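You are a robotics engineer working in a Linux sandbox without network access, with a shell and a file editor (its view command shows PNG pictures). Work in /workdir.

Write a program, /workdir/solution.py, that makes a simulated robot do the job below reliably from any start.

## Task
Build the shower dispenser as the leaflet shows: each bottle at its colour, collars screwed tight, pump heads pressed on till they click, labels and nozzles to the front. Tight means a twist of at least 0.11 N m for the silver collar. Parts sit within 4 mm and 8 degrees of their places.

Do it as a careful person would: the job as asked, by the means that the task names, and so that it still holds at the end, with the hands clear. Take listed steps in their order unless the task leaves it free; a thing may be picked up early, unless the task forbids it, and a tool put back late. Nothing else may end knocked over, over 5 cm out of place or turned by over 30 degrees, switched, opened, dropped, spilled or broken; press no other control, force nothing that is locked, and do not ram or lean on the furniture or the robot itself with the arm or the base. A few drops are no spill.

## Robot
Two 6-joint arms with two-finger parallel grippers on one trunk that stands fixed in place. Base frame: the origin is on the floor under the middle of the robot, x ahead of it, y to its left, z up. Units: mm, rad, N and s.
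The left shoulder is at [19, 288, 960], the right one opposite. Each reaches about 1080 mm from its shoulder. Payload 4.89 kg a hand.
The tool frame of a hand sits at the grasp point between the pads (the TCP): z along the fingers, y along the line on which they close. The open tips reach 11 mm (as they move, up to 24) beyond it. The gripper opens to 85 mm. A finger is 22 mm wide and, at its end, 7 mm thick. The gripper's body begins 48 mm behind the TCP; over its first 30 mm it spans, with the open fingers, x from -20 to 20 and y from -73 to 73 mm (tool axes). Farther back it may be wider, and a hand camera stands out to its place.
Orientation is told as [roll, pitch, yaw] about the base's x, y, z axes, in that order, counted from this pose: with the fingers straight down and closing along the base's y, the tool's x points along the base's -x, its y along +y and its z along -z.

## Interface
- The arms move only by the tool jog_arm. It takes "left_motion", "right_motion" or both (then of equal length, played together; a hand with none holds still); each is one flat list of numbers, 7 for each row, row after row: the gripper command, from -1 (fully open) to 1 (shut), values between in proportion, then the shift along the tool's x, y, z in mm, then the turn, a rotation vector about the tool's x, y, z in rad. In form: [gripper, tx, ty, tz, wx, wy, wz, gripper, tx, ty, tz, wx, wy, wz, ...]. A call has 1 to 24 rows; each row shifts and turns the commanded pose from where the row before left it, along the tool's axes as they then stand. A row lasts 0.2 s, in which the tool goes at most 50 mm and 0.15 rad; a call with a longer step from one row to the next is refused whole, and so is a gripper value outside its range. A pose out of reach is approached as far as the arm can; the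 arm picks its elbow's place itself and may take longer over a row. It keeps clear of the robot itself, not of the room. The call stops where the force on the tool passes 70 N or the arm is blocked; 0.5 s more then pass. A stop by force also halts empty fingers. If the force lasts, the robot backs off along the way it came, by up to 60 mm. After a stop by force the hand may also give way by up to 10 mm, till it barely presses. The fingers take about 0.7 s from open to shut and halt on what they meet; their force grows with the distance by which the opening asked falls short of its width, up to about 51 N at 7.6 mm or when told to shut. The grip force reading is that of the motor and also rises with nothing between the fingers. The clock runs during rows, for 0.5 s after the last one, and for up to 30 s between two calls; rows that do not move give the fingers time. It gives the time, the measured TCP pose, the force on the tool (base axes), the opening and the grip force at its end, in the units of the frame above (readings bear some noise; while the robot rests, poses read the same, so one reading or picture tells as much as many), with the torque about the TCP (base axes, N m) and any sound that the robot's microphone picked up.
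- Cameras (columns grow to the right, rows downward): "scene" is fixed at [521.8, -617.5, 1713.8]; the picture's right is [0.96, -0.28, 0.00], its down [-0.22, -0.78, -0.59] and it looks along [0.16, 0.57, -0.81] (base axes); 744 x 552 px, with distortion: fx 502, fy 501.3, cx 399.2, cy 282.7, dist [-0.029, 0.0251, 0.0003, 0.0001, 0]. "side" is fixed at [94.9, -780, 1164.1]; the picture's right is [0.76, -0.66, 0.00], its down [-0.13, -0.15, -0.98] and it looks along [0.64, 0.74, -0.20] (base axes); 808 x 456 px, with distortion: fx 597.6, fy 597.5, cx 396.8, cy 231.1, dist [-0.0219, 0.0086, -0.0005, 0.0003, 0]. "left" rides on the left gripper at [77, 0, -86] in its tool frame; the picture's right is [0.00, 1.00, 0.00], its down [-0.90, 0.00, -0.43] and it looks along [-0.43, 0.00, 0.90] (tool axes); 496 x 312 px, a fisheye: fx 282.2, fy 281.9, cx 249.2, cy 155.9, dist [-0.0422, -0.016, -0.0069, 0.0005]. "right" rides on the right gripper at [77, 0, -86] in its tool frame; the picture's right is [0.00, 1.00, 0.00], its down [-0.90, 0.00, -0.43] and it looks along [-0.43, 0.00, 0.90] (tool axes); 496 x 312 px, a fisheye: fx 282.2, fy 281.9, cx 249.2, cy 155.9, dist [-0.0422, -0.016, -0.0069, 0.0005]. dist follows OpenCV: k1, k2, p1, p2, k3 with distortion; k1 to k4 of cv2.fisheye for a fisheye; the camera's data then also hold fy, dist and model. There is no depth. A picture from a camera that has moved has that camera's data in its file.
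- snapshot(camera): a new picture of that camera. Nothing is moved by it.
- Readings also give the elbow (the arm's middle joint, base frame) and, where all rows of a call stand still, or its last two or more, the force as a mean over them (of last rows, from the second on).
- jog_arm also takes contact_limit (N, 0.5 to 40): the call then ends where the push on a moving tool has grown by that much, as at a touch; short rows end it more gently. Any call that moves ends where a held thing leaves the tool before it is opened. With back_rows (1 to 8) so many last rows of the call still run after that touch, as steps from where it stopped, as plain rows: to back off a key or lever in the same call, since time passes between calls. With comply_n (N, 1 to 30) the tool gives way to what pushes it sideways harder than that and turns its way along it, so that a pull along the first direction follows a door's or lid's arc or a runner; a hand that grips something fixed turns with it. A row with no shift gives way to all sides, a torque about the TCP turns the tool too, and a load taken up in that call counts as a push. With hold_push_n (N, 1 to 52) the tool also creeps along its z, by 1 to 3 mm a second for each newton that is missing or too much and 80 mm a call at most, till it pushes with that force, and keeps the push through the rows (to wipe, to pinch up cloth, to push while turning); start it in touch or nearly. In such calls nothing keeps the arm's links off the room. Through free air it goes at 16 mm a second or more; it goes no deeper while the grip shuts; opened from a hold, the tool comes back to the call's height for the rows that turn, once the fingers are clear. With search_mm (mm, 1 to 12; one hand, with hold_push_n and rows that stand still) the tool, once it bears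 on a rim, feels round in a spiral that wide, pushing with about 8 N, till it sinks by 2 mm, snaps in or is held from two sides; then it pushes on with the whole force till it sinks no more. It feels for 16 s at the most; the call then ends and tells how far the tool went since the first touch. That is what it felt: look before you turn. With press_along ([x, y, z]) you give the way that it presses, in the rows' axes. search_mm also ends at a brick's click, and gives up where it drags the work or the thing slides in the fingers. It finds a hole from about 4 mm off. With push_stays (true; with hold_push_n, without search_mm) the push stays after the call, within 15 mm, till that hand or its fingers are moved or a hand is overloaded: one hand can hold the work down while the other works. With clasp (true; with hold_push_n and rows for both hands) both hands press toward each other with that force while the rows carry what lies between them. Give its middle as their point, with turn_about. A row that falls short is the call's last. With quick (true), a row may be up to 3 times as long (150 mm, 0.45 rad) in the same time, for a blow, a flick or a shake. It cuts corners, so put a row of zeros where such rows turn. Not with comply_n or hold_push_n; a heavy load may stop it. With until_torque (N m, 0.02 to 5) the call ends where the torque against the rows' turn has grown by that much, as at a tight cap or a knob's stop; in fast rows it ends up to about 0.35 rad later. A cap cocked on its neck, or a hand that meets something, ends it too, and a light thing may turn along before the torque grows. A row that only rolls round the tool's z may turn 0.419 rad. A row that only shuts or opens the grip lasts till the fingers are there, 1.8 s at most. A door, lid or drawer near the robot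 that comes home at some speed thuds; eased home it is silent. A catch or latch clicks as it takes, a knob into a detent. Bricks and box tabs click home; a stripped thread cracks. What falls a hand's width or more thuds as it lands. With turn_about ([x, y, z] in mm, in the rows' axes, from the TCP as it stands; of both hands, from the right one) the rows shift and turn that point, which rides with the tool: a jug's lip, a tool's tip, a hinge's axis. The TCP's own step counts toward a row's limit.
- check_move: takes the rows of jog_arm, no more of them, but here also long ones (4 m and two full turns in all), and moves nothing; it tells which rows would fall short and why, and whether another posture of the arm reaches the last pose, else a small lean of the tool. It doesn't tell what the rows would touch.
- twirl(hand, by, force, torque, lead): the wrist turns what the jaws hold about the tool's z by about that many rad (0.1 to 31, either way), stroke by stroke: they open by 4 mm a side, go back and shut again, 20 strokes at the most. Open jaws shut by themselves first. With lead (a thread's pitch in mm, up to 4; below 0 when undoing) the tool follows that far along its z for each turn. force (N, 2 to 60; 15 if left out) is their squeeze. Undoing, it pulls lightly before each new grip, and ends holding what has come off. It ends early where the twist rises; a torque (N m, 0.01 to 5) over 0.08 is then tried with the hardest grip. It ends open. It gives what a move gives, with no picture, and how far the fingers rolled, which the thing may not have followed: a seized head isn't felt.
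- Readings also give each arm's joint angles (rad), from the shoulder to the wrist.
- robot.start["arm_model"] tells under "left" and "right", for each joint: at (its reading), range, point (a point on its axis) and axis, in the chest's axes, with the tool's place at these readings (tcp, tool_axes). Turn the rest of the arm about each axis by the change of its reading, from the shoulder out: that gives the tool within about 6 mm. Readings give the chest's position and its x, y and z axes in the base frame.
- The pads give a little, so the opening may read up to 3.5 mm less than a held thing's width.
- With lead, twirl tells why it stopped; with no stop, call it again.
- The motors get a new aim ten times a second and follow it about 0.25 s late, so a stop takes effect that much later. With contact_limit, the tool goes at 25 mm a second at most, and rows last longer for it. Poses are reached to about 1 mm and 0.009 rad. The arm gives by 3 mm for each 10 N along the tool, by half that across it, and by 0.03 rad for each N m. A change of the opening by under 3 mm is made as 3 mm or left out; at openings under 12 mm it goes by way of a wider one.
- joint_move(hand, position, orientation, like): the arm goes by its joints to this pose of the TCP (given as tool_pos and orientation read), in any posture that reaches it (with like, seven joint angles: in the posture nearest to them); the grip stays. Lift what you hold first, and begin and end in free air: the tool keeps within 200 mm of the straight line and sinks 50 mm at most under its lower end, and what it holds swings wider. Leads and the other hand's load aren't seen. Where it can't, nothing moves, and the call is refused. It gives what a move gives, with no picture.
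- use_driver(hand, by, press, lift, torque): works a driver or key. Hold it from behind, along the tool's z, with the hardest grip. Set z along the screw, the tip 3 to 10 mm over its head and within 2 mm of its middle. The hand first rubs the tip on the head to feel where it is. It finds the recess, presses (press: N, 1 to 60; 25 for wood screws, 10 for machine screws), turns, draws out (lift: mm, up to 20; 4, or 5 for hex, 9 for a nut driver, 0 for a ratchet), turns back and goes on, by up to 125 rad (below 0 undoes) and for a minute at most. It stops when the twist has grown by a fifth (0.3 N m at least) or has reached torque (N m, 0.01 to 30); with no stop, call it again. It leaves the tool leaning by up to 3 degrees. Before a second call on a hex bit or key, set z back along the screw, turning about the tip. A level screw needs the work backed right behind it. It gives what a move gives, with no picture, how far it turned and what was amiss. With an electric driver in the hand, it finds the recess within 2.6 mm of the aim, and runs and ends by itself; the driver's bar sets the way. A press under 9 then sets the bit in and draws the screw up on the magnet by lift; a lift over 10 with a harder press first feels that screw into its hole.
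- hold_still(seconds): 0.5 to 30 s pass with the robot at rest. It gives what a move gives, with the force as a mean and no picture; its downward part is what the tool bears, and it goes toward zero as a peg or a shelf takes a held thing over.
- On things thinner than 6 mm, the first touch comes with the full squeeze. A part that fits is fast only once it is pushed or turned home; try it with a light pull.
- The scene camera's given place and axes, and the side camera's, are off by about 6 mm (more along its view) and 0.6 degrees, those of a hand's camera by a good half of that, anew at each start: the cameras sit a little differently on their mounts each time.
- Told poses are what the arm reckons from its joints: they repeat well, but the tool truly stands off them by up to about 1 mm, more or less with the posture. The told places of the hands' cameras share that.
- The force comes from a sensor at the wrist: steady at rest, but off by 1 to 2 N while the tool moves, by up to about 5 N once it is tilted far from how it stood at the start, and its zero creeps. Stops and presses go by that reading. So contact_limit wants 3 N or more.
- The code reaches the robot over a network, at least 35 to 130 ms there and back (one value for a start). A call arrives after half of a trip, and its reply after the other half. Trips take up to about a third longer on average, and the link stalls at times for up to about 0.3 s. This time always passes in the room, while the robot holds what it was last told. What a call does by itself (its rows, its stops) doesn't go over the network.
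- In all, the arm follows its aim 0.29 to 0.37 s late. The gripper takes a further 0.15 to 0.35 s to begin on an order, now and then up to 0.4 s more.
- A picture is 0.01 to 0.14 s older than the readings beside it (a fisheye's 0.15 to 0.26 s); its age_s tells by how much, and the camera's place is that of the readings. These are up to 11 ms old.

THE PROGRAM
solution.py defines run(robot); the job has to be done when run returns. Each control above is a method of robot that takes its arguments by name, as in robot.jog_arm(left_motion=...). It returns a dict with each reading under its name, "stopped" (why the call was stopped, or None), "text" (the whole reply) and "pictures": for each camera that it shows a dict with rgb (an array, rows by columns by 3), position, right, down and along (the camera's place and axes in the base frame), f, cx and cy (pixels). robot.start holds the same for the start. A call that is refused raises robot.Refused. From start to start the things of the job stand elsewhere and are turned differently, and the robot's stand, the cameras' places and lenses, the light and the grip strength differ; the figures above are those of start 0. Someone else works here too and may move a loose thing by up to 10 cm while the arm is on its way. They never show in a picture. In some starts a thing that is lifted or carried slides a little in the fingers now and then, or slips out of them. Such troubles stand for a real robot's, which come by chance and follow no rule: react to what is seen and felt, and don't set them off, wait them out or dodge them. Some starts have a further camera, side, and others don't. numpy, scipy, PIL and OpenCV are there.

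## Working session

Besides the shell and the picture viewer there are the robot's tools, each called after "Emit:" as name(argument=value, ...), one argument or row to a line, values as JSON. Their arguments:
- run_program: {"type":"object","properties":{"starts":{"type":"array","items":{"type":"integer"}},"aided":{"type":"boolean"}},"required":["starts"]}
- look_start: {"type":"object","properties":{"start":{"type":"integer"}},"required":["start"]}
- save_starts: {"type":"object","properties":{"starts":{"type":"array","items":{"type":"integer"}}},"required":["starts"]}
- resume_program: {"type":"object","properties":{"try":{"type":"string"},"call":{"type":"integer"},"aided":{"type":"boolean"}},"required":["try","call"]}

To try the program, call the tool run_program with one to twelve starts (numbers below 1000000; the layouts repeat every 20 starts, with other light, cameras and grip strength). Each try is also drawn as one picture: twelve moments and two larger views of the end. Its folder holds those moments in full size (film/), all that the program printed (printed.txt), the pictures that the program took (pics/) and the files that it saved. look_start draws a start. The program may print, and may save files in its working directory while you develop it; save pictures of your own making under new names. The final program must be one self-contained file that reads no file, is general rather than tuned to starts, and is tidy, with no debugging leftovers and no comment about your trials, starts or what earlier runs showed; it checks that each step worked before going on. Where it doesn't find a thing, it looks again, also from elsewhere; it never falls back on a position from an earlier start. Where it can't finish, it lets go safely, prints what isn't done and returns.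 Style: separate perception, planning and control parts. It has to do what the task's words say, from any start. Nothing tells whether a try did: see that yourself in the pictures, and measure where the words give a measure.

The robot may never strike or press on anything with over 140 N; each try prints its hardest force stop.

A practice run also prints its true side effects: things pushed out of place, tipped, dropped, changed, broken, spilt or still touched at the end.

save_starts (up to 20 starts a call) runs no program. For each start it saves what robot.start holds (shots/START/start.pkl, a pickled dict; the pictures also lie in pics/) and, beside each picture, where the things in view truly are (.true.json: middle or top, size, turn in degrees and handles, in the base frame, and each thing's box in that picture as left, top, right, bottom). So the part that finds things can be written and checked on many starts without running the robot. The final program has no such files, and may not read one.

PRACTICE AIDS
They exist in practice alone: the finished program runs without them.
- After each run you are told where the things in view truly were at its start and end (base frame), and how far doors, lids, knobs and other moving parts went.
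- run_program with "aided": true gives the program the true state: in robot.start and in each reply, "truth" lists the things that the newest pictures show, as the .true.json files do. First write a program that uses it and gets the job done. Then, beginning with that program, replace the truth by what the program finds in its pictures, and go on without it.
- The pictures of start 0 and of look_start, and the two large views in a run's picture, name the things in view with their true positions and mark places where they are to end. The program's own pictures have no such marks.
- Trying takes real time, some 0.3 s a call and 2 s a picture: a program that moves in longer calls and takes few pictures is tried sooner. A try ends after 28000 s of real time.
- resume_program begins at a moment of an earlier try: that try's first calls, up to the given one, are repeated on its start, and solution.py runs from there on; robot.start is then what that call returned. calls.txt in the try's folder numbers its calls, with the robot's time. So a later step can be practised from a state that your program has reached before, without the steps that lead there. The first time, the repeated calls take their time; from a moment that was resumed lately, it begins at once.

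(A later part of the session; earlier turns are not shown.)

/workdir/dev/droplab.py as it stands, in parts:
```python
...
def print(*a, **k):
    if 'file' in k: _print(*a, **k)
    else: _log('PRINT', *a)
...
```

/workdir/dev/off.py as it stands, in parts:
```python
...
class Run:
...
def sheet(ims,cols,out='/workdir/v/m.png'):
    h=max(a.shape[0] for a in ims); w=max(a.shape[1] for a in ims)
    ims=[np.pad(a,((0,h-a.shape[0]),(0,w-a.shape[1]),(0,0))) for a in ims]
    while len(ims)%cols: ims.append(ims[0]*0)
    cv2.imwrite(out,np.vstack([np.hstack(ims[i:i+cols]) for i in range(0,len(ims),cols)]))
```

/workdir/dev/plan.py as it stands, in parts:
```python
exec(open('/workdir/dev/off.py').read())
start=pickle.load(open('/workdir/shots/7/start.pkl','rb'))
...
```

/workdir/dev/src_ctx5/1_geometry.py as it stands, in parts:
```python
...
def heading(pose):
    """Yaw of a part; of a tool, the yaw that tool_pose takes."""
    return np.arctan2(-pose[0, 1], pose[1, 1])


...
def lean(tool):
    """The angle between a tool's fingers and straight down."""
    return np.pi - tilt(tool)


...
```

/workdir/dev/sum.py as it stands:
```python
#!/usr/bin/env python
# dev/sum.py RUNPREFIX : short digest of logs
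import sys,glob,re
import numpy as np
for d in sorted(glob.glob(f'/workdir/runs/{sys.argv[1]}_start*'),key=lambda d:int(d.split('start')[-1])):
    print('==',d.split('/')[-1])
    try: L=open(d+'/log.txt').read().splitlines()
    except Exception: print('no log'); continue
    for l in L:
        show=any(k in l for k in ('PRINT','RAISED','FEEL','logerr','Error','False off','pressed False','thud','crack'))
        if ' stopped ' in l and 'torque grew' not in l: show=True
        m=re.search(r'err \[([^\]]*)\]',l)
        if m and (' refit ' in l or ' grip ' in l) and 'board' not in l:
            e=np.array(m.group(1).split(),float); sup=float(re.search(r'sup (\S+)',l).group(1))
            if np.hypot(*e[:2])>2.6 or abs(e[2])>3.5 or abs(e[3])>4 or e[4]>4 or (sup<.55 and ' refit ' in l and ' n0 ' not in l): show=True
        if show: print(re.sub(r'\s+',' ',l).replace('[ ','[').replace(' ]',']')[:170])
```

Emit:
resume_program(
  try="014_start63",
  call=355,
  aided=true,
)

```text
start 63: the program crashed; ended at 731 s after 1 calls; force stops 0; side effects: sd top is still touched; picture: runs/015_start63/film.png
truly, at the start (base frame, mm): dispenser caddy middle [652.0, 107.0, 857.0], turned -114.0 degrees; green shampoo bottle middle [680.0, 323.0, 899.0], turned -91.0 degrees; white pump middle [697.0, -75.0, 906.0], turned -90.0 degrees; purple conditioner bottle middle [682.0, 483.0, 899.0], turned -91.0 degrees; white pump middle [697.0, -155.0, 906.0], turned -90.0 degrees; orange body wash bottle middle [681.0, 403.0, 899.0], turned -91.0 degrees; white pump middle [697.0, -235.0, 906.0], turned -90.0 degrees; black lock plate middle [591.0, 405.0, 857.0], turned -91.0 degrees; silver collar middle [640.0, -75.0, 855.0], turned -90.0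 degrees; black pump head middle [580.0, -76.0, 856.0], turned 0.0 degrees; silver collar middle [640.0, -155.0, 855.0], turned -90.0 degrees; black pump head middle [580.0, -156.0, 856.0], turned 0.0 degrees; silver collar middle [640.0, -235.0, 855.0], turned -90.0 degrees; black pump head middle [580.0, -236.0, 856.0], turned 0.0 degrees; pump board middle [635.0, -155.0, 878.0], turned -90.0 degrees; bottle board middle [641.0, 404.0, 846.0], turned -91.0 degrees
truly, at the end (base frame, mm): dispenser caddy middle [613.0, 118.0, 857.0], turned -90.0 degrees; green shampoo bottle middle [613.0, 178.0, 901.0], turned -92.0 degrees; white pump middle [612.0, 179.0, 921.0], turned -90.0 degrees; purple conditioner bottle middle [613.0, 118.0, 901.0], turned -92.0 degrees; white pump middle [613.0, 118.0, 921.0], turned -88.0 degrees; orange body wash bottle middle [612.0, 58.0, 901.0], turned -92.0 degrees; white pump middle [613.0, 58.0, 922.0], turned -100.0 degrees; black lock plate middle [613.0, 119.0, 936.0], turned -90.0 degrees; silver collar middle [613.0, 178.0, 950.0], turned -88.0 degrees; black pump head middle [601.0, 178.0, 978.0], turned -88.0 degrees; silver collar middle [613.0, 118.0, 950.0], turned -90.0 degrees; black pump head middle [601.0, 118.0, 978.0], turned -88.0 degrees; silver collar middle [612.0, 58.0, 951.0], turned -90.0 degrees; black pump head middle [602.0, 58.0, 985.0], turned -89.0 degrees; shower dispenser leaflet middle [859.0, 84.0, 971.0], turned -90.0 degrees; pump board middle [635.0, -155.0, 878.0], turned -90.0 degrees
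truly, parts that move: UV steriliser start button slides from 0 (shut) to 2 (open) mm: -0 at the start, -0 to -0 on the way, -0 at the end; wax pot's bail turns from 0 (shut) to 180 (open) degrees: -0 at the start, -0 to -0 on the way, -0 at the end; nail drawer slides from 0 (shut) to 360 (open) mm: 0 at the start, 0 to 0 on the way, 0 at the end
start None stopped in row 12 (right hand): the force on the tool changed by as much as was asked; the commanded pose now lies on the row's line, as far along as the tool got [613.7, 58.3, 1002.4] [0.4, 1.4, -0.9] 22.9
    white pump [613.0, 58.0, 922.0] -100.0 0 [864.0, 979.0]
    silver collar [612.0, 58.0, 950.0] -90.0 0 [941.0, 960.0]
    black pump head [602.0, 58.0, 985.0] -89.0 0 [975.0, 995.0]
Traceback (most recent call last):
  File "solution.py", line 10, in run
    show('pic', robot.snapshot(camera='right'))
    ~~~~^^^^^^^^^^^^^^^^^^^^^^^^^^^^^^^^^^^^^^^
  File "solution.py", line 4, in show
    print(tag, r.get('heard'), r['stopped'], r['right_tool_pos'], r['right_wrist_force'], r['right_grip_width'])
                                             ~^^^^^^^^^^^^^^^^^^
KeyError: 'right_tool_pos'
```

```bash
cd /workdir && cat > solution.py <<'EOF'
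import numpy as np
def run(robot):
    def show(tag, r):
        print(tag, r.get('heard'), str(r['stopped'])[:30], r.get('right_tool_pos'), r.get('right_wrist_force'), r.get('right_grip_width'))
        t = r.get('truth'); t = t['things'] if isinstance(t, dict) else t
        for x in t or []:
            if 'head' in x['name'] or ('pump' in x['name'] and 'board' not in x['name']):
                if abs(x['centre'][1] - 58) < 20: print('   ', x['name'], x['centre'], x['yaw'], x['tilt'], x['foot_top_z'])
    for i in range(7):
        r = robot.jog_arm(right_motion=[1, 0, 0, 2.5, 0, 0, 0]); show(f'row {i}', r)
EOF
```

```text
(no output)
```

Emit:
resume_program(
  try="014_start63",
  call=355,
  aided=true,
)

```text
start 63: the program ran to its end; ended at 738 s after 7 calls; force stops 0; side effects: sd top is still touched; picture: runs/016_start63/film.png
truly, at the start (base frame, mm): dispenser caddy middle [652.0, 107.0, 857.0], turned -114.0 degrees; green shampoo bottle middle [680.0, 323.0, 899.0], turned -91.0 degrees; white pump middle [697.0, -75.0, 906.0], turned -90.0 degrees; purple conditioner bottle middle [682.0, 483.0, 899.0], turned -91.0 degrees; white pump middle [697.0, -155.0, 906.0], turned -90.0 degrees; orange body wash bottle middle [681.0, 403.0, 899.0], turned -91.0 degrees; white pump middle [697.0, -235.0, 906.0], turned -90.0 degrees; black lock plate middle [591.0, 405.0, 857.0], turned -91.0 degrees; silver collar middle [640.0, -75.0, 855.0], turned -90.0 degrees; black pump head middle [580.0, -76.0, 856.0], turned 0.0 degrees; silver collar middle [640.0, -155.0, 855.0], turned -90.0 degrees; black pump head middle [580.0, -156.0, 856.0], turned 0.0 degrees; silver collar middle [640.0, -235.0, 855.0], turned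 -90.0 degrees; black pump head middle [580.0, -236.0, 856.0], turned 0.0 degrees; pump board middle [635.0, -155.0, 878.0], turned -90.0 degrees; bottle board middle [641.0, 404.0, 846.0], turned -91.0 degrees
truly, at the end (base frame, mm): dispenser caddy middle [613.0, 118.0, 857.0], turned -90.0 degrees; green shampoo bottle middle [613.0, 178.0, 901.0], turned -92.0 degrees; white pump middle [612.0, 179.0, 921.0], turned -90.0 degrees; purple conditioner bottle middle [613.0, 118.0, 901.0], turned -92.0 degrees; white pump middle [613.0, 118.0, 921.0], turned -88.0 degrees; orange body wash bottle middle [613.0, 58.0, 901.0], turned -92.0 degrees; white pump middle [614.0, 59.0, 921.0], turned -100.0 degrees; black lock plate middle [613.0, 119.0, 935.0], turned -90.0 degrees; silver collar middle [613.0, 178.0, 950.0], turned -88.0 degrees; black pump head middle [601.0, 178.0, 978.0], turned -88.0 degrees; silver collar middle [613.0, 118.0, 950.0], turned -90.0 degrees; black pump head middle [601.0, 118.0, 978.0], turned -88.0 degrees; silver collar middle [613.0, 58.0, 950.0], turned -90.0 degrees; black pump head middle [602.0, 58.0, 978.0], turned -89.0 degrees; shower dispenser leaflet middle [859.0, 84.0, 971.0], turned -90.0 degrees; pump board middle [635.0, -155.0, 878.0], turned -90.0 degrees
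row 0 None None [613.6, 58.2, 1002.0] [0.1, 1.3, 2.7] 22.9
    white pump [613.0, 58.0, 921.0] -100.0 0 [864.0, 979.0]
    black pump head [602.0, 58.0, 984.0] -89.0 0 [974.0, 994.0]
row 1 None None [613.7, 58.2, 1001.7] [-0.1, 1.1, 7.6] 22.9
    white pump [613.0, 58.0, 921.0] -100.0 0 [864.0, 978.0]
    black pump head [602.0, 58.0, 984.0] -89.0 0 [974.0, 994.0]
row 2 None None [613.7, 58.3, 1001.1] [-0.4, 0.9, 10.5] 22.9
    white pump [613.0, 58.0, 921.0] -100.0 0 [864.0, 978.0]
    black pump head [602.0, 58.0, 983.0] -89.0 0 [973.0, 993.0]
row 3 None None [613.8, 58.6, 1000.1] [0.2, 0.6, 14.2] 22.9
    white pump [613.0, 58.0, 921.0] -100.0 0 [864.0, 978.0]
    black pump head [602.0, 58.0, 982.0] -89.0 0 [972.0, 993.0]
row 4 snap None [613.8, 58.4, 997.1] [-0.2, 0.7, 12.6] 22.9
    white pump [613.0, 58.0, 921.0] -100.0 0 [864.0, 978.0]
    black pump head [602.0, 58.0, 979.0] -89.0 0 [969.0, 990.0]
row 5 None None [613.5, 58.4, 995.4] [0.6, 0.4, 15.2] 22.9
    white pump [613.0, 58.0, 921.0] -100.0 0 [864.0, 978.0]
    black pump head [602.0, 58.0, 978.0] -89.0 0 [968.0, 988.0]
row 6 None None [613.9, 58.8, 995.3] [-0.5, -0.4, 20.4] 22.9
    white pump [614.0, 59.0, 921.0] -100.0 0 [864.0, 978.0]
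    black pump head [602.0, 58.0, 978.0] -89.0 0 [968.0, 988.0]
```

```bash
cd /workdir && cp dev/sol_014.py solution.py
ls runs/014_start65/film runs/014_start65/pics | head -150 | tr '\n' ' '; python dev/sum.py 013 | wc
```

```text
runs/014_start65/film: 00_0s.png 01_46s.png 02_78s.png 03_122s.png 04_154s.png 05_220s.png 06_282s.png 07_390s.png 08_483s.png 09_663s.png 10_780s.png 11_897s.png  runs/014_start65/pics: 000_left.json 000_left.png 000_right.json 000_right.png 000_scene.json 000_scene.png 000_side.json 000_side.png 002_left.json 002_left.png 004_left.json 004_left.png 008_right.json 008_right.png 010_right.json 010_right.png 014_left.json 014_left.png 017_left.json 017_left.png 019_left.json 019_left.png 022_left.json 022_left.png 026_right.json 026_right.png 029_right.json 029_right.png 031_right.json 031_right.png 034_right.json 034_right.png 039_left.json 039_left.png 042_left.json 042_left.png 053_left.json 053_left.png 057_left.json 057_left.png 059_left.json 059_left.png 062_left.json 062_left.png 066_left.json 066_left.png 069_left.json 069_left.png 073_left.json 073_left.png 081_left.json 081_left.png 084_left.json 084_left.png 088_left.json 088_left.png 092_left.json 092_left.png 100_left.json 100_left.png 104_left.json 104_left.png 108_left.json 108_left.png 113_left.json 113_left.png 116_left.json 116_left.png 118_left.json 118_left.png 121_left.json 121_left.png 123_left.json 123_left.png 125_left.json 125_left.png 129_left.json 129_left.png 132_left.json 132_left.png 136_left.json 136_left.png 143_left.json 143_left.png 146_left.json 146_left.png 149_left.json 149_left.png 153_left.json 153_left.png 159_left.json 159_left.png 163_right.json 163_right.png 165_right.json 165_right.png 167_right.json 167_right.png 171_right.json 171_right.png 174_right.json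 174_right.png 177_right.json 177_right.png 184_right.json 184_right.png 187_right.json 187_right.png 190_right.json 190_right.png 194_right.json 194_right.png 200_right.json 200_right.png 204_right.json 204_right.png 207_right.json 207_right.png 210_right.json 210_right.png 217_right.json 217_right.png 220_right.json 220_right.png 223_right.json 223_right.png 227_right.json 227_right.png 266_right.json 266_right.png 269_right.json 269_right.png 272_right.json 272_right.png 310_right.json     430    5876   29040
```

View /workdir/runs/014_start65/film.png

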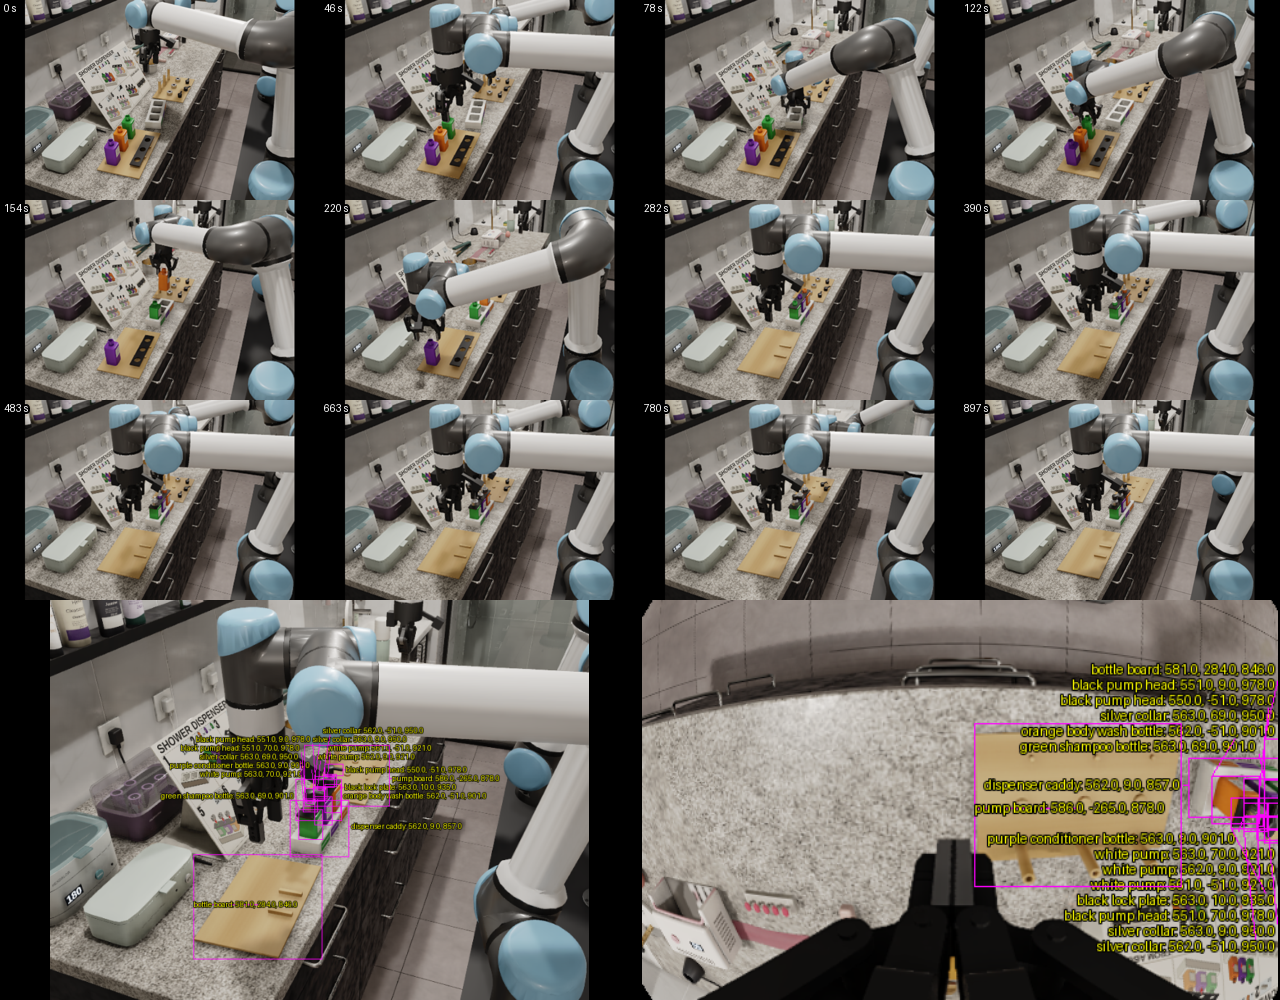

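```bash
cd /workdir && cat > dev/seg.py <<'EOF'
#!/usr/bin/env python
# dev/seg.py RUN T0 T1 : log lines between two sim times
import sys,re
for l in open(f'/workdir/runs/{sys.argv[1]}/log.txt'):
    m=re.match(r'(\d+)s ',l)
    if m and int(sys.argv[2])<=int(m.group(1))<=int(sys.argv[3]) and ' roll ' not in l and not re.search(r'sight \S+( \S+)? \[\]',l):
        print(re.sub(r'\s+',' ',l).replace('[ ','[').replace(' ]',']')[:int(sys.argv[4]) if len(sys.argv)>4 else 170])
EOF
grep -h RESULT runs/013_start{34,44,54,57}/log.txt | grep FAIL; python dev/seg.py 013_start34 380 700
```

```text
798s RESULT pump@380+418 FAIL a pump could not be built in
404s RESULT plate@209+196 FAIL no lock plate was found
874s RESULT pump@420+454 FAIL a pump could not be built in
1454s RESULT pump@1033+422 FAIL a pump could not be built in
540s RESULT bottle@126+414 FAIL no green bottle was found
855s RESULT collar@789+66 FAIL a collar could not be built in
648s RESULT bottle@183+465 FAIL a purple bottle could not be built in
1138s RESULT pump@687+451 FAIL a pump could not be built in
380s #55 refit caddy sup 0.95 n113 d [-0.1 0.3 0.] 0.1 err [-0.3 -0.2 -0.1 -0.3 0.] 
380s #55 refit pump top sup 0.78 n74 d [0.7 0.2 0.] 0.0 err [0.4 -0.5 -0.6 -0. 0.] 
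380s #55 seated pump err [0.4 -0.5 -0.6 -0. 0.] 
385s #56 refit board sup 0.93 n84 d [-0.1 0.2 0.] 0.1 err [0.1 -0.1 -0.1 -0.2 0.] 
390s #57 refit board sup 0.87 n87 d [0. -0.2 0.] 0.0 err [0.1 -0.3 -0.1 -0.2 0.] 
391s took pump w 12.0 yaw 0 lean 0 cost 0 at [749.4 -307. 967.5] 
395s heard thud 
395s DROP pump [667.6 -14.4 961.7] rows 10 
396s PRINT Starting anew: the pump slipped out of the fingers. 
398s #58 refit caddy sup 0.95 n116 d [-0.1 0.4 0.] -0.1 err [-0.4 0.2 -0.1 -0.4 0.] 
398s #58 refit pump top sup 0.63 n73 d [0.1 -0.3 0.] 0.0 err [-1.3 -61.1 -0.6 -0. 0.] 
398s #58 seated pump NOT 
400s #59 refit caddy sup 0.96 n97 d [0.2 -0.2 0.] -0.1 err [-0.2 -0. -0.1 -0.5 0.] 
400s #59 refit pump top sup 0.60 n148 d [0.1 -0.5 0.] 0.0 err [-1.1 -61.6 -0.6 0. 0.] 
400s #59 seated pump NOT 
404s #60 refit caddy sup 0.95 n98 d [0.3 -0.5 0.] 0.0 err [0.1 -0.5 -0.1 -0.5 0.] 
415s #63 refit caddy sup 0.39 n329 d [0. -0.9 0.] 0.2 err [-59.9 0.7 -0.1 -0.3 0.] 
415s #63 refit caddy sup 0.95 n333 d [0.1 1. 0.] 0.1 err [-0.3 0.1 -0.1 -0.4 0.] 
415s #63 refit caddy sup 0.34 n333 d [-0.4 2.1 0.] -0.3 err [-60.4 -53.3 -0.1 -0.8 0.] 
415s #63 refit pump top sup 0.62 n293 d [0.5 -0.2 0.] 0.0 err [-0.8 -61.1 -0.6 -0. 0.] 
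415s #63 seated pump NOT 
425s #66 sight pump ['[771.1 -122.5 839.9] -150 t86 err [0.8 0.8 1.4 -0. 85.]'] 
442s #69 sight pump ['[770.5 -123.1 839.] -162 t84 err [-0.2 -0. 2.8 -0. 85.]'] 
450s #70 refit pump sup 0.77 n173 d [0.4 -0.5 0.] 0.1 err [0.1 -0.6 2.8 -0. 85.] 
456s take RAISED Lost('the pump could not be taken') 
456s PRINT Starting anew: the pump could not be taken. 
468s #73 sight pump ['[770.8 -123.5 838.] -163 t83 err [0.1 -0.6 3. 0. 85.]'] 
485s #76 sight pump ['[770.3 -123.3 839.1] -162 t84 err [-0. -0.1 3. -0. 85.]'] 
493s #77 refit pump sup 0.72 n173 d [-0.1 -0.3 0.] -0.1 err [-0. -0.4 3. 0. 85.] 
498s take RAISED Lost('the pump could not be taken') 
498s PRINT Starting anew: the pump could not be taken. 
511s #80 sight pump ['[770.8 -123.7 838.6] -163 t82 err [0. -0.9 3.7 0. 85.]'] 
528s #83 sight pump ['[770.4 -123.2 839.1] -161 t84 err [-0. -0.1 2.9 0. 85.]'] 
536s #84 refit pump sup 0.75 n171 d [-0.1 -0.7 0.] -0.0 err [-0.1 -0.8 2.9 -0. 85.] 
540s #85 refit pump sup 0.76 n101 d [0.4 0.4 0.] -0.2 err [-0.5 -0.3 2.9 -0. 85.] 
545s take RAISED Lost('the pump could not be taken') 
545s PRINT Starting anew: the pump could not be taken. 
557s #88 sight pump ['[770.1 -123.8 838.8] -163 t83 err [-0.7 -0.9 3.7 -0. 85.]'] 
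574s #91 sight pump ['[770.1 -123.6 839.1] -180 t84 err [-0.3 -0.5 2.8 0. 85.]'] 
582s #92 refit pump sup 0.78 n175 d [0.1 -0.2 0.] 0.2 err [-0.4 -0.8 2.8 -0. 85.] 
588s take RAISED Lost('the pump could not be taken') 
588s PRINT Starting anew: the pump could not be taken. 
600s #95 sight pump ['[770.5 -123.8 838.4] -166 t82 err [-0.2 -0.9 3.7 -0. 85.]'] 
617s #98 sight pump ['[770.2 -123.8 839.1] -168 t84 err [-0.2 -0.7 3.1 -0. 85.]'] 
625s #99 refit pump sup 0.76 n176 d [-0. -0.3 0.] -0.1 err [-0.1 -0.9 3.1 -0. 85.] 
631s take RAISED Lost('the pump could not be taken') 
631s PRINT Starting anew: the pump could not be taken. 
644s #102 sight pump ['[770. -123.9 839.] -167 t82 err [-1. -0.8 4. -0. 85.]'] 
661s #105 sight pump ['[769.9 -123.7 839.4] -169 t84 err [-0.8 -0.4 3.3 0. 85.]'] 
669s #106 refit pump sup 0.74 n173 d [-0.2 -0.3 0.] -0.2 err [-0.9 -0.7 3.3 0. 85.] 
673s #107 refit pump sup 0.73 n89 d [-0.1 0.3 0.] -0.4 err [-0.7 -0.3 3.3 -0. 85.] 
678s take RAISED Lost('the pump could not be taken') 
678s PRINT Starting anew: the pump could not be taken. 
690s #110 sight pump ['[769.9 -123.5 838.7] -168 t82 err [-0.7 -0.4 3.8 0. 85.]'] 
```

```bash
cd /workdir && cat > dev/show.py <<'EOF'
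#!/usr/bin/env python
# dev/show.py RUN n n n ... : sheet of pictures
exec(open('/workdir/dev/off.py').read())
R=Run(sys.argv[1]); ims=[]
for n in map(int,sys.argv[2:]):
    p=R[n]; a=np.ascontiguousarray(p['rgb'][...,::-1])
    cv2.putText(a,f"{n} {p['tag'][-22:]} {p['t']:.0f}s",(4,14),0,.45,(0,255,255),1); ims.append(a)
    print(n,p['tcp'],'yaw',np.degrees(heading(p['tool'])).round(),'lean',np.degrees(lean(p['tool'])).round(),'w',p['w'])
sheet(ims,3)
EOF
python dev/show.py 013_start34 68 70 77 84 85 107; grep -n "FEEL\|stopped" runs/013_start34/log.txt | head -20
```

```text
68 [727.9 -67.3 998.5] yaw 0.0 lean 0.0 w 85.2
70 [749.3 -49.  914. ] yaw -74.0 lean 20.0 w 20.8
77 [749.9 -48.6 914.5] yaw -75.0 lean 20.0 w 21.2
84 [750.  -48.5 914.5] yaw -74.0 lean 20.0 w 21.2
85 [746.2 -33.9 868.5] yaw -74.0 lean 20.0 w 21.6
107 [746.2 -32.6 868.4] yaw -75.0 lean 20.0 w 21.2
172:898s stopped stopped in row 12 (right hand): the torque grew by the amount asked; the commanded pose is now the measured one
199:990s stopped stopped in row 12 (right hand): the torque grew by the amount asked; the commanded pose is now the measured one
238:1196s FEEL caught at [-0.   0.6  4.6] [-0.7  0.7  1.4]
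276:1436s FEEL caught at [0.1 0.4 4.2] [-0.3  0.8  2. ]
```

View /workdir/v/m.png

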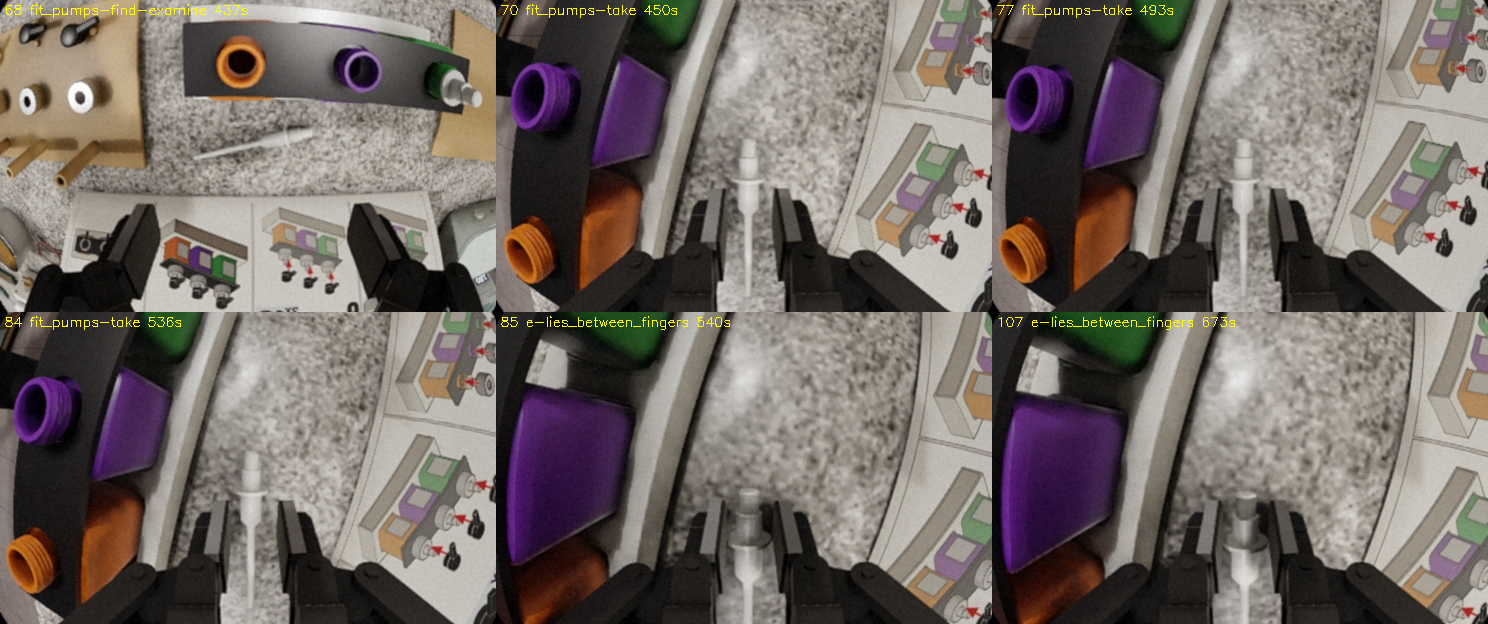

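```bash
cd /workdir && python dev/seg.py 013_start44 420 620 140 | grep -v "refit caddy\|refit board"; echo; python dev/seg.py 013_start44 1033 1200 140 | grep -v "refit caddy\|refit board"; echo;  python dev/seg.py 013_start57 687 900 140 | grep -v "refit caddy\|refit board"
```

```text
420s #77 sight collar ['[699.5 -383.9 845.5] 4 t0 err [-1.5 1.1 -0.5 -0. 0.]', '[703.1 -224.4 845.5] 4 t0 err [-0.9 0.6 -0.5 -0. 0.]', '[701
420s #77 sight pump head ['[644. -212.9 845.5] -2 t0 err [-0.2 0.6 -0.5 -0.5 0.]', '[642.2 -292.9 845.5] -2 t0 err [0. 0.6 -0.5 -1.3 0.]', '
433s took pump w 12.1 yaw -0 lean 0 cost 0 at [759.5 -225.3 966.7] 
437s DROP pump [667. 38.8 959.6] rows 10 
438s PRINT Starting anew: the pump slipped out of the fingers. 
440s #80 refit pump top sup 0.53 n73 d [1.3 1.1 0.] 0.0 err [32.9 -133. 63.2 0. 91.] 
440s #80 seated pump NOT 
443s #81 refit pump top sup 0.40 n147 d [1.1 1.5 0.] 0.0 err [32.9 -133.4 63.2 -0. 91.] 
443s #81 seated pump NOT 
458s #85 refit pump top sup 0.41 n297 d [1.5 1. 0.] 0.0 err [33.2 -133. 63.2 0. 91.] 
458s #85 seated pump NOT 
469s #88 sight pump ['[614. 227.8 853.] -7 t88 err [0.2 0.5 -0.5 0. 91.]'] 
488s #91 sight pump ['[613.6 227.8 854.2] -78 t90 err [0.7 0.8 -3.5 0. 91.]'] 
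497s #92 refit pump sup 0.89 n199 d [-0.8 -0.8 0.] 0.2 err [-0. 0. -3.5 0. 91.] 
503s #93 refit pump sup 0.85 n104 d [-0.1 0.2 0.] -0.3 err [-0.4 0.1 -3.5 -0. 91.] 
508s take RAISED Lost('the pump could not be taken') 
508s PRINT Starting anew: the pump could not be taken. 
519s #96 sight pump ['[613.5 227. 855.3] -144 t91 err [0.5 0. -3.1 -0. 91.]'] 
538s #99 sight pump ['[613.9 227.9 853.5] -82 t90 err [0.8 0.9 -4. 0. 91.]'] 
547s #100 refit pump sup 0.76 n160 d [0.1 -1.7 0.] 0.2 err [1.1 -0.7 -4. -0. 91.] 
552s #101 refit pump sup 0.57 n133 d [3. -5.4 0.] -0.4 err [3.7 -6.2 -4. -0. 91.] 
554s take RAISED Lost('the pump could not be taken') 
554s PRINT Starting anew: the pump could not be taken. 
559s #104 sight pump ['[617.9 216.4 842.6] 37 t85 err [5.3 -10.3 -6.6 0. 91.]'] 
575s #107 sight pump ['[613.9 227.6 854.7] -160 t90 err [0.9 0.5 -3. -0. 91.]'] 
586s #108 refit pump sup 0.66 n158 d [0.3 -0.4 0.] 0.0 err [1.2 0.1 -3. 0. 91.] 
590s #109 refit pump sup 0.63 n141 d [0.1 0.4 0.] 0.0 err [1.2 0.6 -3. -0. 91.] 
594s take RAISED Lost('the pump could not be taken') 
594s PRINT Starting anew: the pump could not be taken. 
607s #112 sight pump ['[612.9 226.7 856.8] -139 t92 err [0.5 -0.1 -3.1 0. 91.]'] 

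1033s #191 refit pump top sup 0.67 n74 d [0.4 1.1 0.] 0.0 err [-1.4 0.6 -1. -0. 0.] 
1033s #191 seated pump err [-1.4 0.6 -1. -0. 0.] 
1033s RESULT pump@874+158 ok 
1038s #192 refit pump sup 0.58 n180 d [-0.4 0.1 0.] -0.1 err [-0.4 1.5 2.5 -0. 85.] 
1043s #193 refit pump sup 0.68 n101 d [-0. 0.2 0.] -0.0 err [-0.4 1.7 2.5 -0. 85.] 
1048s take RAISED Lost('the pump could not be taken') 
1048s PRINT Starting anew: the pump could not be taken. 
1059s #196 sight pump ['[778.7 -264.5 845.8] -103 t84 err [0.6 1.2 1.6 -0. 85.]'] 
1077s #199 sight pump ['[778.2 -264.5 846.8] -70 t85 err [0.1 1.3 1.7 -0. 85.]'] 
1086s #200 refit pump sup 0.59 n143 d [2.8 0.1 0.] -0.2 err [3. 1.8 1.7 0. 85.] 
1091s #201 refit pump sup 0.44 n116 d [2.5 0.7 0.] 1.0 err [5.5 0.9 1.7 -0. 85.] 
1095s take RAISED Lost('the pump could not be taken') 
1095s PRINT Starting anew: the pump could not be taken. 
1107s #204 sight pump ['[778.9 -264.8 846.1] -90 t84 err [0.8 1.7 1.9 -0. 85.]'] 
1125s #207 sight pump ['[778. -264.8 846.6] -65 t85 err [-0.1 1.7 1.8 -0. 85.]'] 
1134s #208 refit pump sup 0.60 n179 d [0.3 0.2 0.] -0.2 err [0.3 2.2 1.8 0. 85.] 
1138s #209 refit pump sup 0.71 n102 d [0.1 0.1 0.] -0.3 err [0.4 2.8 1.8 -0. 85.] 
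1143s take RAISED Lost('the pump could not be taken') 
1143s PRINT Starting anew: the pump could not be taken. 
1154s #212 sight pump ['[779. -265. 845.4] -86 t84 err [1. 1.3 1.2 -0. 85.]'] 
1172s #215 sight pump ['[778.3 -264.7 846.6] -72 t85 err [0.2 1.7 1.8 0. 85.]'] 
1181s #216 refit pump sup 0.60 n142 d [3.9 0.2 0.] 0.1 err [4.1 1.7 1.7 -0. 85.] 
1186s #217 refit pump sup 0.51 n100 d [2.1 3.1 0.] 2.3 err [5.2 0.2 1.7 0. 85.] 
1190s take RAISED Lost('the pump could not be taken') 
1190s PRINT Starting anew: the pump could not be taken. 

687s #103 refit pump top sup 0.82 n73 d [-0. 0.2 0.] 0.0 err [-0.3 0.3 -0.5 0. 0.] 
687s #103 seated pump err [-0.3 0.3 -0.5 0. 0.] 
687s RESULT pump@665+22 ok 
700s took pump w 12.2 yaw -0 lean 0 cost 0 at [746.5 -194.2 967.7] 
703s DROP pump [657.7 9.9 962.6] rows 10 
704s PRINT Starting anew: the pump slipped out of the fingers. 
706s #106 refit pump top sup 0.40 n73 d [1.5 -1.1 0.] 0.0 err [-0.8 -120.5 -0.5 -0. 0.] 
706s #106 seated pump NOT 
709s #107 refit pump top sup 0.48 n147 d [1.3 -0.6 0.] 0.0 err [-1.3 -119.7 -0.5 0. 0.] 
709s #107 seated pump NOT 
725s #111 refit pump top sup 0.45 n292 d [1.4 -0.8 0.] 0.0 err [-1. -120.1 -0.5 0. 0.] 
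725s #111 seated pump NOT 
749s #117 sight pump ['[561.8 209. 839.] 43 t82 err [0.6 -0.5 4.5 -0. 85.]'] 
766s #120 sight pump ['[560.3 209.1 842.8] 30 t86 err [0.6 -0.1 4.9 -0. 85.]'] 
774s #121 refit pump sup 0.74 n149 d [-0.4 1.9 0.] -0.2 err [-0. 1.7 4.9 -0. 85.] 
778s FEEL caught at [-6.1 12.6 19.2] [1.6 -1.9 0.] 
779s take RAISED Lost('the pump could not be taken') 
779s PRINT Starting anew: the pump could not be taken. 
792s #124 sight pump ['[560.7 208.5 841.8] 23 t86 err [1.2 -0.6 3.2 -0. 85.]'] 
810s #127 sight pump ['[560. 209.5 842.6] 42 t86 err [0.3 0.3 4.8 0. 85.]'] 
819s #128 refit pump sup 0.79 n197 d [0.6 -0.2 0.] 0.1 err [1. 0.1 4.8 -0. 85.] 
825s #129 refit pump sup 0.68 n118 d [-0.1 0.6 0.] -0.2 err [0.6 0.6 4.8 -0. 85.] 
831s take RAISED Lost('the pump could not be taken') 
831s PRINT Starting anew: the pump could not be taken. 
842s #132 sight pump ['[560.4 208.9 841.5] 22 t85 err [0.6 -0.2 4.1 -0. 85.]'] 
860s #135 sight pump ['[560. 209.4 841.8] 32 t85 err [0.3 0.3 4.5 0. 85.]'] 
869s #136 refit pump sup 0.72 n148 d [0.2 1.1 0.] -0.1 err [0.4 1.3 4.5 0. 85.] 
874s #137 refit pump sup 0.74 n116 d [2.6 -4.6 0.] -0.3 err [2.6 -3.5 4.5 0. 85.] 
876s take RAISED Lost('the pump could not be taken') 
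876s PRINT Starting anew: the pump could not be taken. 
889s #140 sight pump ['[560.5 209.8 841.3] 25 t85 err [0.1 0.4 4.6 0. 85.]'] 
```

```bash
cd /workdir && python dev/seg.py 013_start54 126 200 140 | grep -v "refit caddy\|refit board"; echo; python dev/seg.py 013_start54 789 856 140 | grep -v "refit caddy\|refit board"; echo;  python dev/seg.py 013_start57 183 420 140 | grep -v "refit caddy\|refit board"; echo; python dev/seg.py 013_start44 209 300 140 | grep -v "refit caddy\|refit board"
```

```text
130s #20 refit green bottle sup 0.90 n202 d [0.5 0.9 0.] 1.6 err [0.3 -0.3 -0.1 -0.5 0.] 
136s #21 refit green bottle sup 0.87 n213 d [0.3 0.5 0.] 0.5 err [0.6 0.1 -0.1 -0. 0.] 
138s took green bottle w 45.1 yaw 85 lean 0 cost 1 at [723.9 190.3 930.6] 
142s DROP green bottle [667.6 44.4 879.6] rows 9 
143s PRINT Starting anew: the green bottle slipped out of the fingers. 
148s #22 refit green bottle top sup 0.19 n155 d [0.6 -1.7 0.] -2.2 err [1.8 -1.6 -74.1 -2.1 1.] 
148s #22 seated green bottle NOT 
150s #23 refit green bottle top sup 0.29 n292 d [3.7 0.9 0.] 4.9 err [2.7 0.8 -73.1 -41.1 1.] 
150s #23 seated green bottle NOT 
166s #27 refit green bottle top sup 0.15 n555 d [1.6 -3.2 0.] -0.7 err [80.7 -42.2 26.4 -0.6 115.] 
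166s #27 seated green bottle NOT 
177s #30 sight green bottle ['[625.8 50.8 898.1] 86 t116 err [6.2 -5.2 3.4 -4.2 115.]'] 

798s #119 refit collar sup 0.69 n93 d [0. 0.5 0.] 1.8 err [-0. 0.9 -0.1 -0. 0.] 
803s #120 refit collar sup 0.72 n93 d [-0.1 0. 0.] 1.0 err [-0.1 0.9 -0.1 -0. 0.] 
805s took collar w 31.6 yaw 2 lean 0 cost 0 at [691.9 -303.3 871.4] 
809s #121 refit pump top sup 0.95 n71 d [-0.1 0.1 0.] 0.0 err [0.6 0.9 -0.6 0. 0.] 
809s #121 grip collar w 31.6 sup 1 d [0. 0. 0.] [0. 0. 0.] after err [-0.2 0.1 -0. -0. 1.] 
812s DROP collar [668.7 -76.2 1005.3] rows 3 
813s PRINT Starting anew: the collar slipped out of the fingers. 
815s #122 refit collar top sup 0.76 n74 d [-0.4 -0.2 0.] 0.0 err [-0.2 0.3 -0.3 -0. 0.] 
815s #122 seated collar err [-0.2 0.3 -0.3 -0. 0.] 
819s #123 refit collar sup 0.33 n82 d [0.6 0.3 0.] -0.5 err [0.4 0.6 -0.3 -0. 0.] 
819s take RAISED Lost('the collar is not where it was') 
819s PRINT Starting anew: the collar is not where it was. 
821s #124 refit collar top sup 0.73 n82 d [-0.5 0. 0.] 0.0 err [0. 0.6 -0.3 -0. 0.] 
821s #124 seated collar err [0. 0.6 -0.3 -0. 0.] 
824s #125 refit collar sup 0.32 n82 d [0.5 -0.3 0.] -1.4 err [0.6 0.3 -0.3 0. 0.] 
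824s take RAISED Lost('the collar is not where it was') 
824s PRINT Starting anew: the collar is not where it was. 
826s #126 refit collar top sup 0.74 n82 d [-0.5 -0.1 0.] 0.0 err [-0.1 0.4 -0.3 0. 0.] 
826s #126 seated collar err [-0.1 0.4 -0.3 0. 0.] 
828s #127 refit collar sup 0.32 n82 d [0.5 0.4 0.] -1.2 err [0.4 0.8 -0.3 -0. 0.] 
828s take RAISED Lost('the collar is not where it was') 
828s PRINT Starting anew: the collar is not where it was. 
831s #128 refit collar top sup 0.74 n82 d [-0.4 -0.2 0.] 0.0 err [0.1 0.4 -0.3 -0. 0.] 
831s #128 seated collar err [0.1 0.4 -0.3 -0. 0.] 
833s #129 refit collar sup 0.33 n82 d [0.3 0.2 0.] -1.5 err [0.4 0.6 -0.3 0. 0.] 
833s take RAISED Lost('the collar is not where it was') 
833s PRINT Starting anew: the collar is not where it was. 
836s #130 refit collar top sup 0.75 n82 d [-0.4 -0.1 0.] 0.0 err [0.1 0.4 -0.3 0. 0.] 
836s #130 seated collar err [0.1 0.4 -0.3 0. 0.] 
838s #131 refit collar sup 0.33 n82 d [0.2 0.3 0.] -1.4 err [0.3 0.7 -0.3 -0. 0.] 
838s take RAISED Lost('the collar is not where it was') 
838s PRINT Starting anew: the collar is not where it was. 
840s #132 refit collar top sup 0.69 n83 d [-0.4 -0.3 0.] 0.0 err [-0.1 0.3 -0.3 0. 0.] 
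840s #132 seated collar err [-0.1 0.3 -0.3 0. 0.] 
843s #133 refit collar sup 0.34 n82 d [0.3 0.3 0.] -1.3 err [0.2 0.6 -0.3 -0. 0.] 
843s take RAISED Lost('the collar is not where it was') 
843s PRINT Starting anew: the collar is not where it was. 
845s #134 refit collar top sup 0.73 n82 d [-0.5 -0.4 0.] 0.0 err [0. 0.2 -0.3 -0. 0.] 
845s #134 seated collar err [0. 0.2 -0.3 -0. 0.] 
848s #135 refit collar sup 0.30 n83 d [0.2 0.4 0.] -0.2 err [0.2 0.6 -0.3 0. 0.] 
848s take RAISED Lost('the collar is not where it was') 
848s PRINT Starting anew: the collar is not where it was. 
850s #136 refit collar top sup 0.78 n82 d [-0.4 -0. 0.] 0.0 err [-0.1 0.4 -0.3 -0. 0.] 
850s #136 seated collar err [-0.1 0.4 -0.3 -0. 0.] 
852s #137 refit collar sup 0.32 n82 d [0.5 0. 0.] -1.4 err [0.3 0.4 -0.3 0. 0.] 
852s take RAISED Lost('the collar is not where it was') 
852s PRINT Starting anew: the collar is not where it was. 
855s #138 refit collar top sup 0.77 n82 d [-0.5 -0.4 0.] 0.0 err [0.2 -0. -0.3 -0. 0.] 
855s #138 seated collar err [0.2 -0. -0.3 -0. 0.] 
855s RESULT collar@789+66 FAIL a collar could not be built in 

183s #26 refit orange bottle top sup 0.49 n155 d [0.4 -1.6 0.] -1.2 err [-1. -0.3 -0. -1.5 0.] 
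183s #26 seated orange bottle err [-1. -0.3 -0. -1.5 0.] 
189s #27 refit purple bottle sup 0.81 n203 d [-0.2 0.2 0.] -2.1 err [-0.8 0. -0. -0.2 0.] 
195s #28 refit purple bottle sup 0.76 n212 d [-0.1 -0.3 0.] 0.5 err [-0.9 -0.2 -0. 0.2 0.] 
197s took purple bottle w 44.8 yaw 88 lean 0 cost 1 at [736.2 450.2 929.9] 
201s heard thud 
201s DROP purple bottle [657.2 70.3 958.6] rows 14 
203s PRINT Starting anew: the purple bottle slipped out of the fingers. 
207s #29 refit purple bottle top sup 0.09 n155 d [2.1 1.3 0.] 0.2 err [67.2 37.7 42.5 -7.1 90.] 
207s #29 seated purple bottle NOT 
210s #30 refit purple bottle top sup 0.06 n292 d [2.2 1.4 0.] 4.2 err [67.2 37.7 42.5 -3.2 90.] 
210s #30 seated purple bottle NOT 
226s #34 refit purple bottle top sup 0.04 n564 d [0.4 2.5 0.] -4.3 err [65.6 38.9 42.5 -11.8 90.] 
226s #34 seated purple bottle NOT 
237s #37 sight purple bottle ['[601. -18.4 856.4] 161 t85 err [1.8 -0.1 0. -26. 90.]'] 
257s #40 sight purple bottle ['[600.5 -19.2 859.] 134 t89 err [1.6 -0.2 -0.4 36.7 90.]'] 
265s #41 refit purple bottle sup 0.76 n169 d [-0.5 -0.7 0.] -0.8 err [1.7 -0.7 -0.4 35.9 90.] 
268s FEEL caught at [-7. 52.8 51.7] [-1.2 -0.5 -0.1] 
270s take RAISED Lost('the purple bottle could not be taken') 
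270s PRINT Starting anew: the purple bottle could not be taken. 
283s #44 sight purple bottle ['[600.9 -18.6 858.3] 124 t89 err [1.8 0.3 -0.9 27. 90.]'] 
303s #47 sight purple bottle ['[600.5 -19.2 858.2] 160 t89 err [1.5 -0.2 -0.8 -26.8 90.]'] 
316s #48 refit purple bottle sup 0.83 n194 d [-0.5 -0. 0.] -0.2 err [1.1 -0.2 -0.8 -27. 90.] 
319s FEEL caught at [-7.2 50.7 51.6] [-1.3 -0.4 1.1] 
320s take RAISED Lost('the purple bottle could not be taken') 
320s PRINT Starting anew: the purple bottle could not be taken. 
334s #51 sight purple bottle ['[600.5 -19. 858.3] 124 t89 err [1.7 0. -1.1 26.7 90.]'] 
354s #54 sight purple bottle ['[600.7 -19.2 858.4] 150 t89 err [1.7 -0.2 -0.6 -36.9 90.]'] 
367s #55 refit purple bottle sup 0.82 n194 d [-0.7 -0. 0.] -0.1 err [1.1 -0.2 -0.6 -37. 90.] 
370s FEEL caught at [-6.3 51.3 51.7] [-1.8 -0.2 0.4] 
372s take RAISED Lost('the purple bottle could not be taken') 
372s PRINT Starting anew: the purple bottle could not be taken. 
386s #58 sight purple bottle ['[600.6 -18.8 858.4] 124 t89 err [1.6 0.1 -0.9 27.2 90.]'] 
406s #61 sight purple bottle ['[600.6 -19.2 858.3] 151 t89 err [1.7 -0.2 -0.9 -35.5 90.]'] 
414s #62 refit purple bottle sup 0.76 n168 d [-0.2 -2.1 0.] -0.8 err [2.1 -2.2 -0.9 -36.3 90.] 
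417s FEEL caught at [-6.5 50.8 51.6] [-1.8 -0.2 0.8] 
419s take RAISED Lost('the purple bottle could not be taken') 
419s PRINT Starting anew: the purple bottle could not be taken. 

209s #30 refit orange bottle top sup 0.71 n154 d [0.1 0.3 0.] -1.5 err [0.4 0.3 -0.5 -0.5 0.] 
209s #30 seated orange bottle err [0.4 0.3 -0.5 -0.5 0.] 
214s #31 refit lock plate sup 0.95 n294 d [0.3 -0.3 0.] 0.1 err [1.1 -0.5 0.4 0.2 0.] 
218s #32 refit lock plate sup 0.93 n220 d [0. -0. 0.] 0.0 err [1.1 -0.5 0.4 0.2 0.] 
220s took lock plate w 40.0 yaw -82 lean 0 cost 1 at [627.7 255.3 877.2] 
225s heard thud 
225s DROP lock plate [597.5 -21.1 972.9] rows 13 
227s PRINT Starting anew: the lock plate slipped out of the fingers. 
```

```bash
cd /workdir && python dev/show.py 013_start57 39 41 48; cp v/m.png v/a.png; python dev/show.py 013_start54 29 32 33; cp v/m.png v/b.png; ls runs/013_start44/*.pkl | sed -n 33,48p | xargs -n1 basename | tr '\n' ' '; python dev/show.py 013_start44 34 35 38; python -c "
import cv2,numpy as np
cv2.imwrite('v/m.png',np.vstack([cv2.imread('v/'+n+'.png') for n in 'abm']))"
```

```text
39 [567.3  33.9 999.5] yaw -0.0 lean 0.0 w 85.1
41 [581.6 114.4 937.9] yaw -82.0 lean 46.0 w 63.4
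48 [581.6 114.7 937.4] yaw 98.0 lean 45.0 w 63.4
29 [ 643.9   14.3 1067.4] yaw 52.0 lean 0.0 w 84.8
32 [570.1  78.7 993.3] yaw -0.0 lean 0.0 w 84.8
33 [585.1 101.4 992.5] yaw -69.0 lean 0.0 w 84.8
033_fit_plate-find.pkl 034_fit_plate-find.pkl 035_fit_plate-find.pkl 036_fit_plate-find.pkl 037_fit_plate-find.pkl 038_fit_plate-find.pkl 039_fit_plate-find.pkl 040_fit_plate-find.pkl 041_fit_plate-find.pkl 042_fit_plate-find.pkl 043_fit_plate-find.pkl 044_fit_plate-find.pkl 045_fit_plate-find.pkl 046_fit_plate-find.pkl 047_fit_plate-find.pkl 048_fit_plate-find.pkl 34 [ 574.   -50.9 1067.5] yaw 52.0 lean 0.0 w 85.1
35 [ 573.     8.7 1067.4] yaw -51.0 lean 0.0 w 85.1
38 [ 503.6    8.8 1067.2] yaw -52.0 lean 0.0 w 85.1
```

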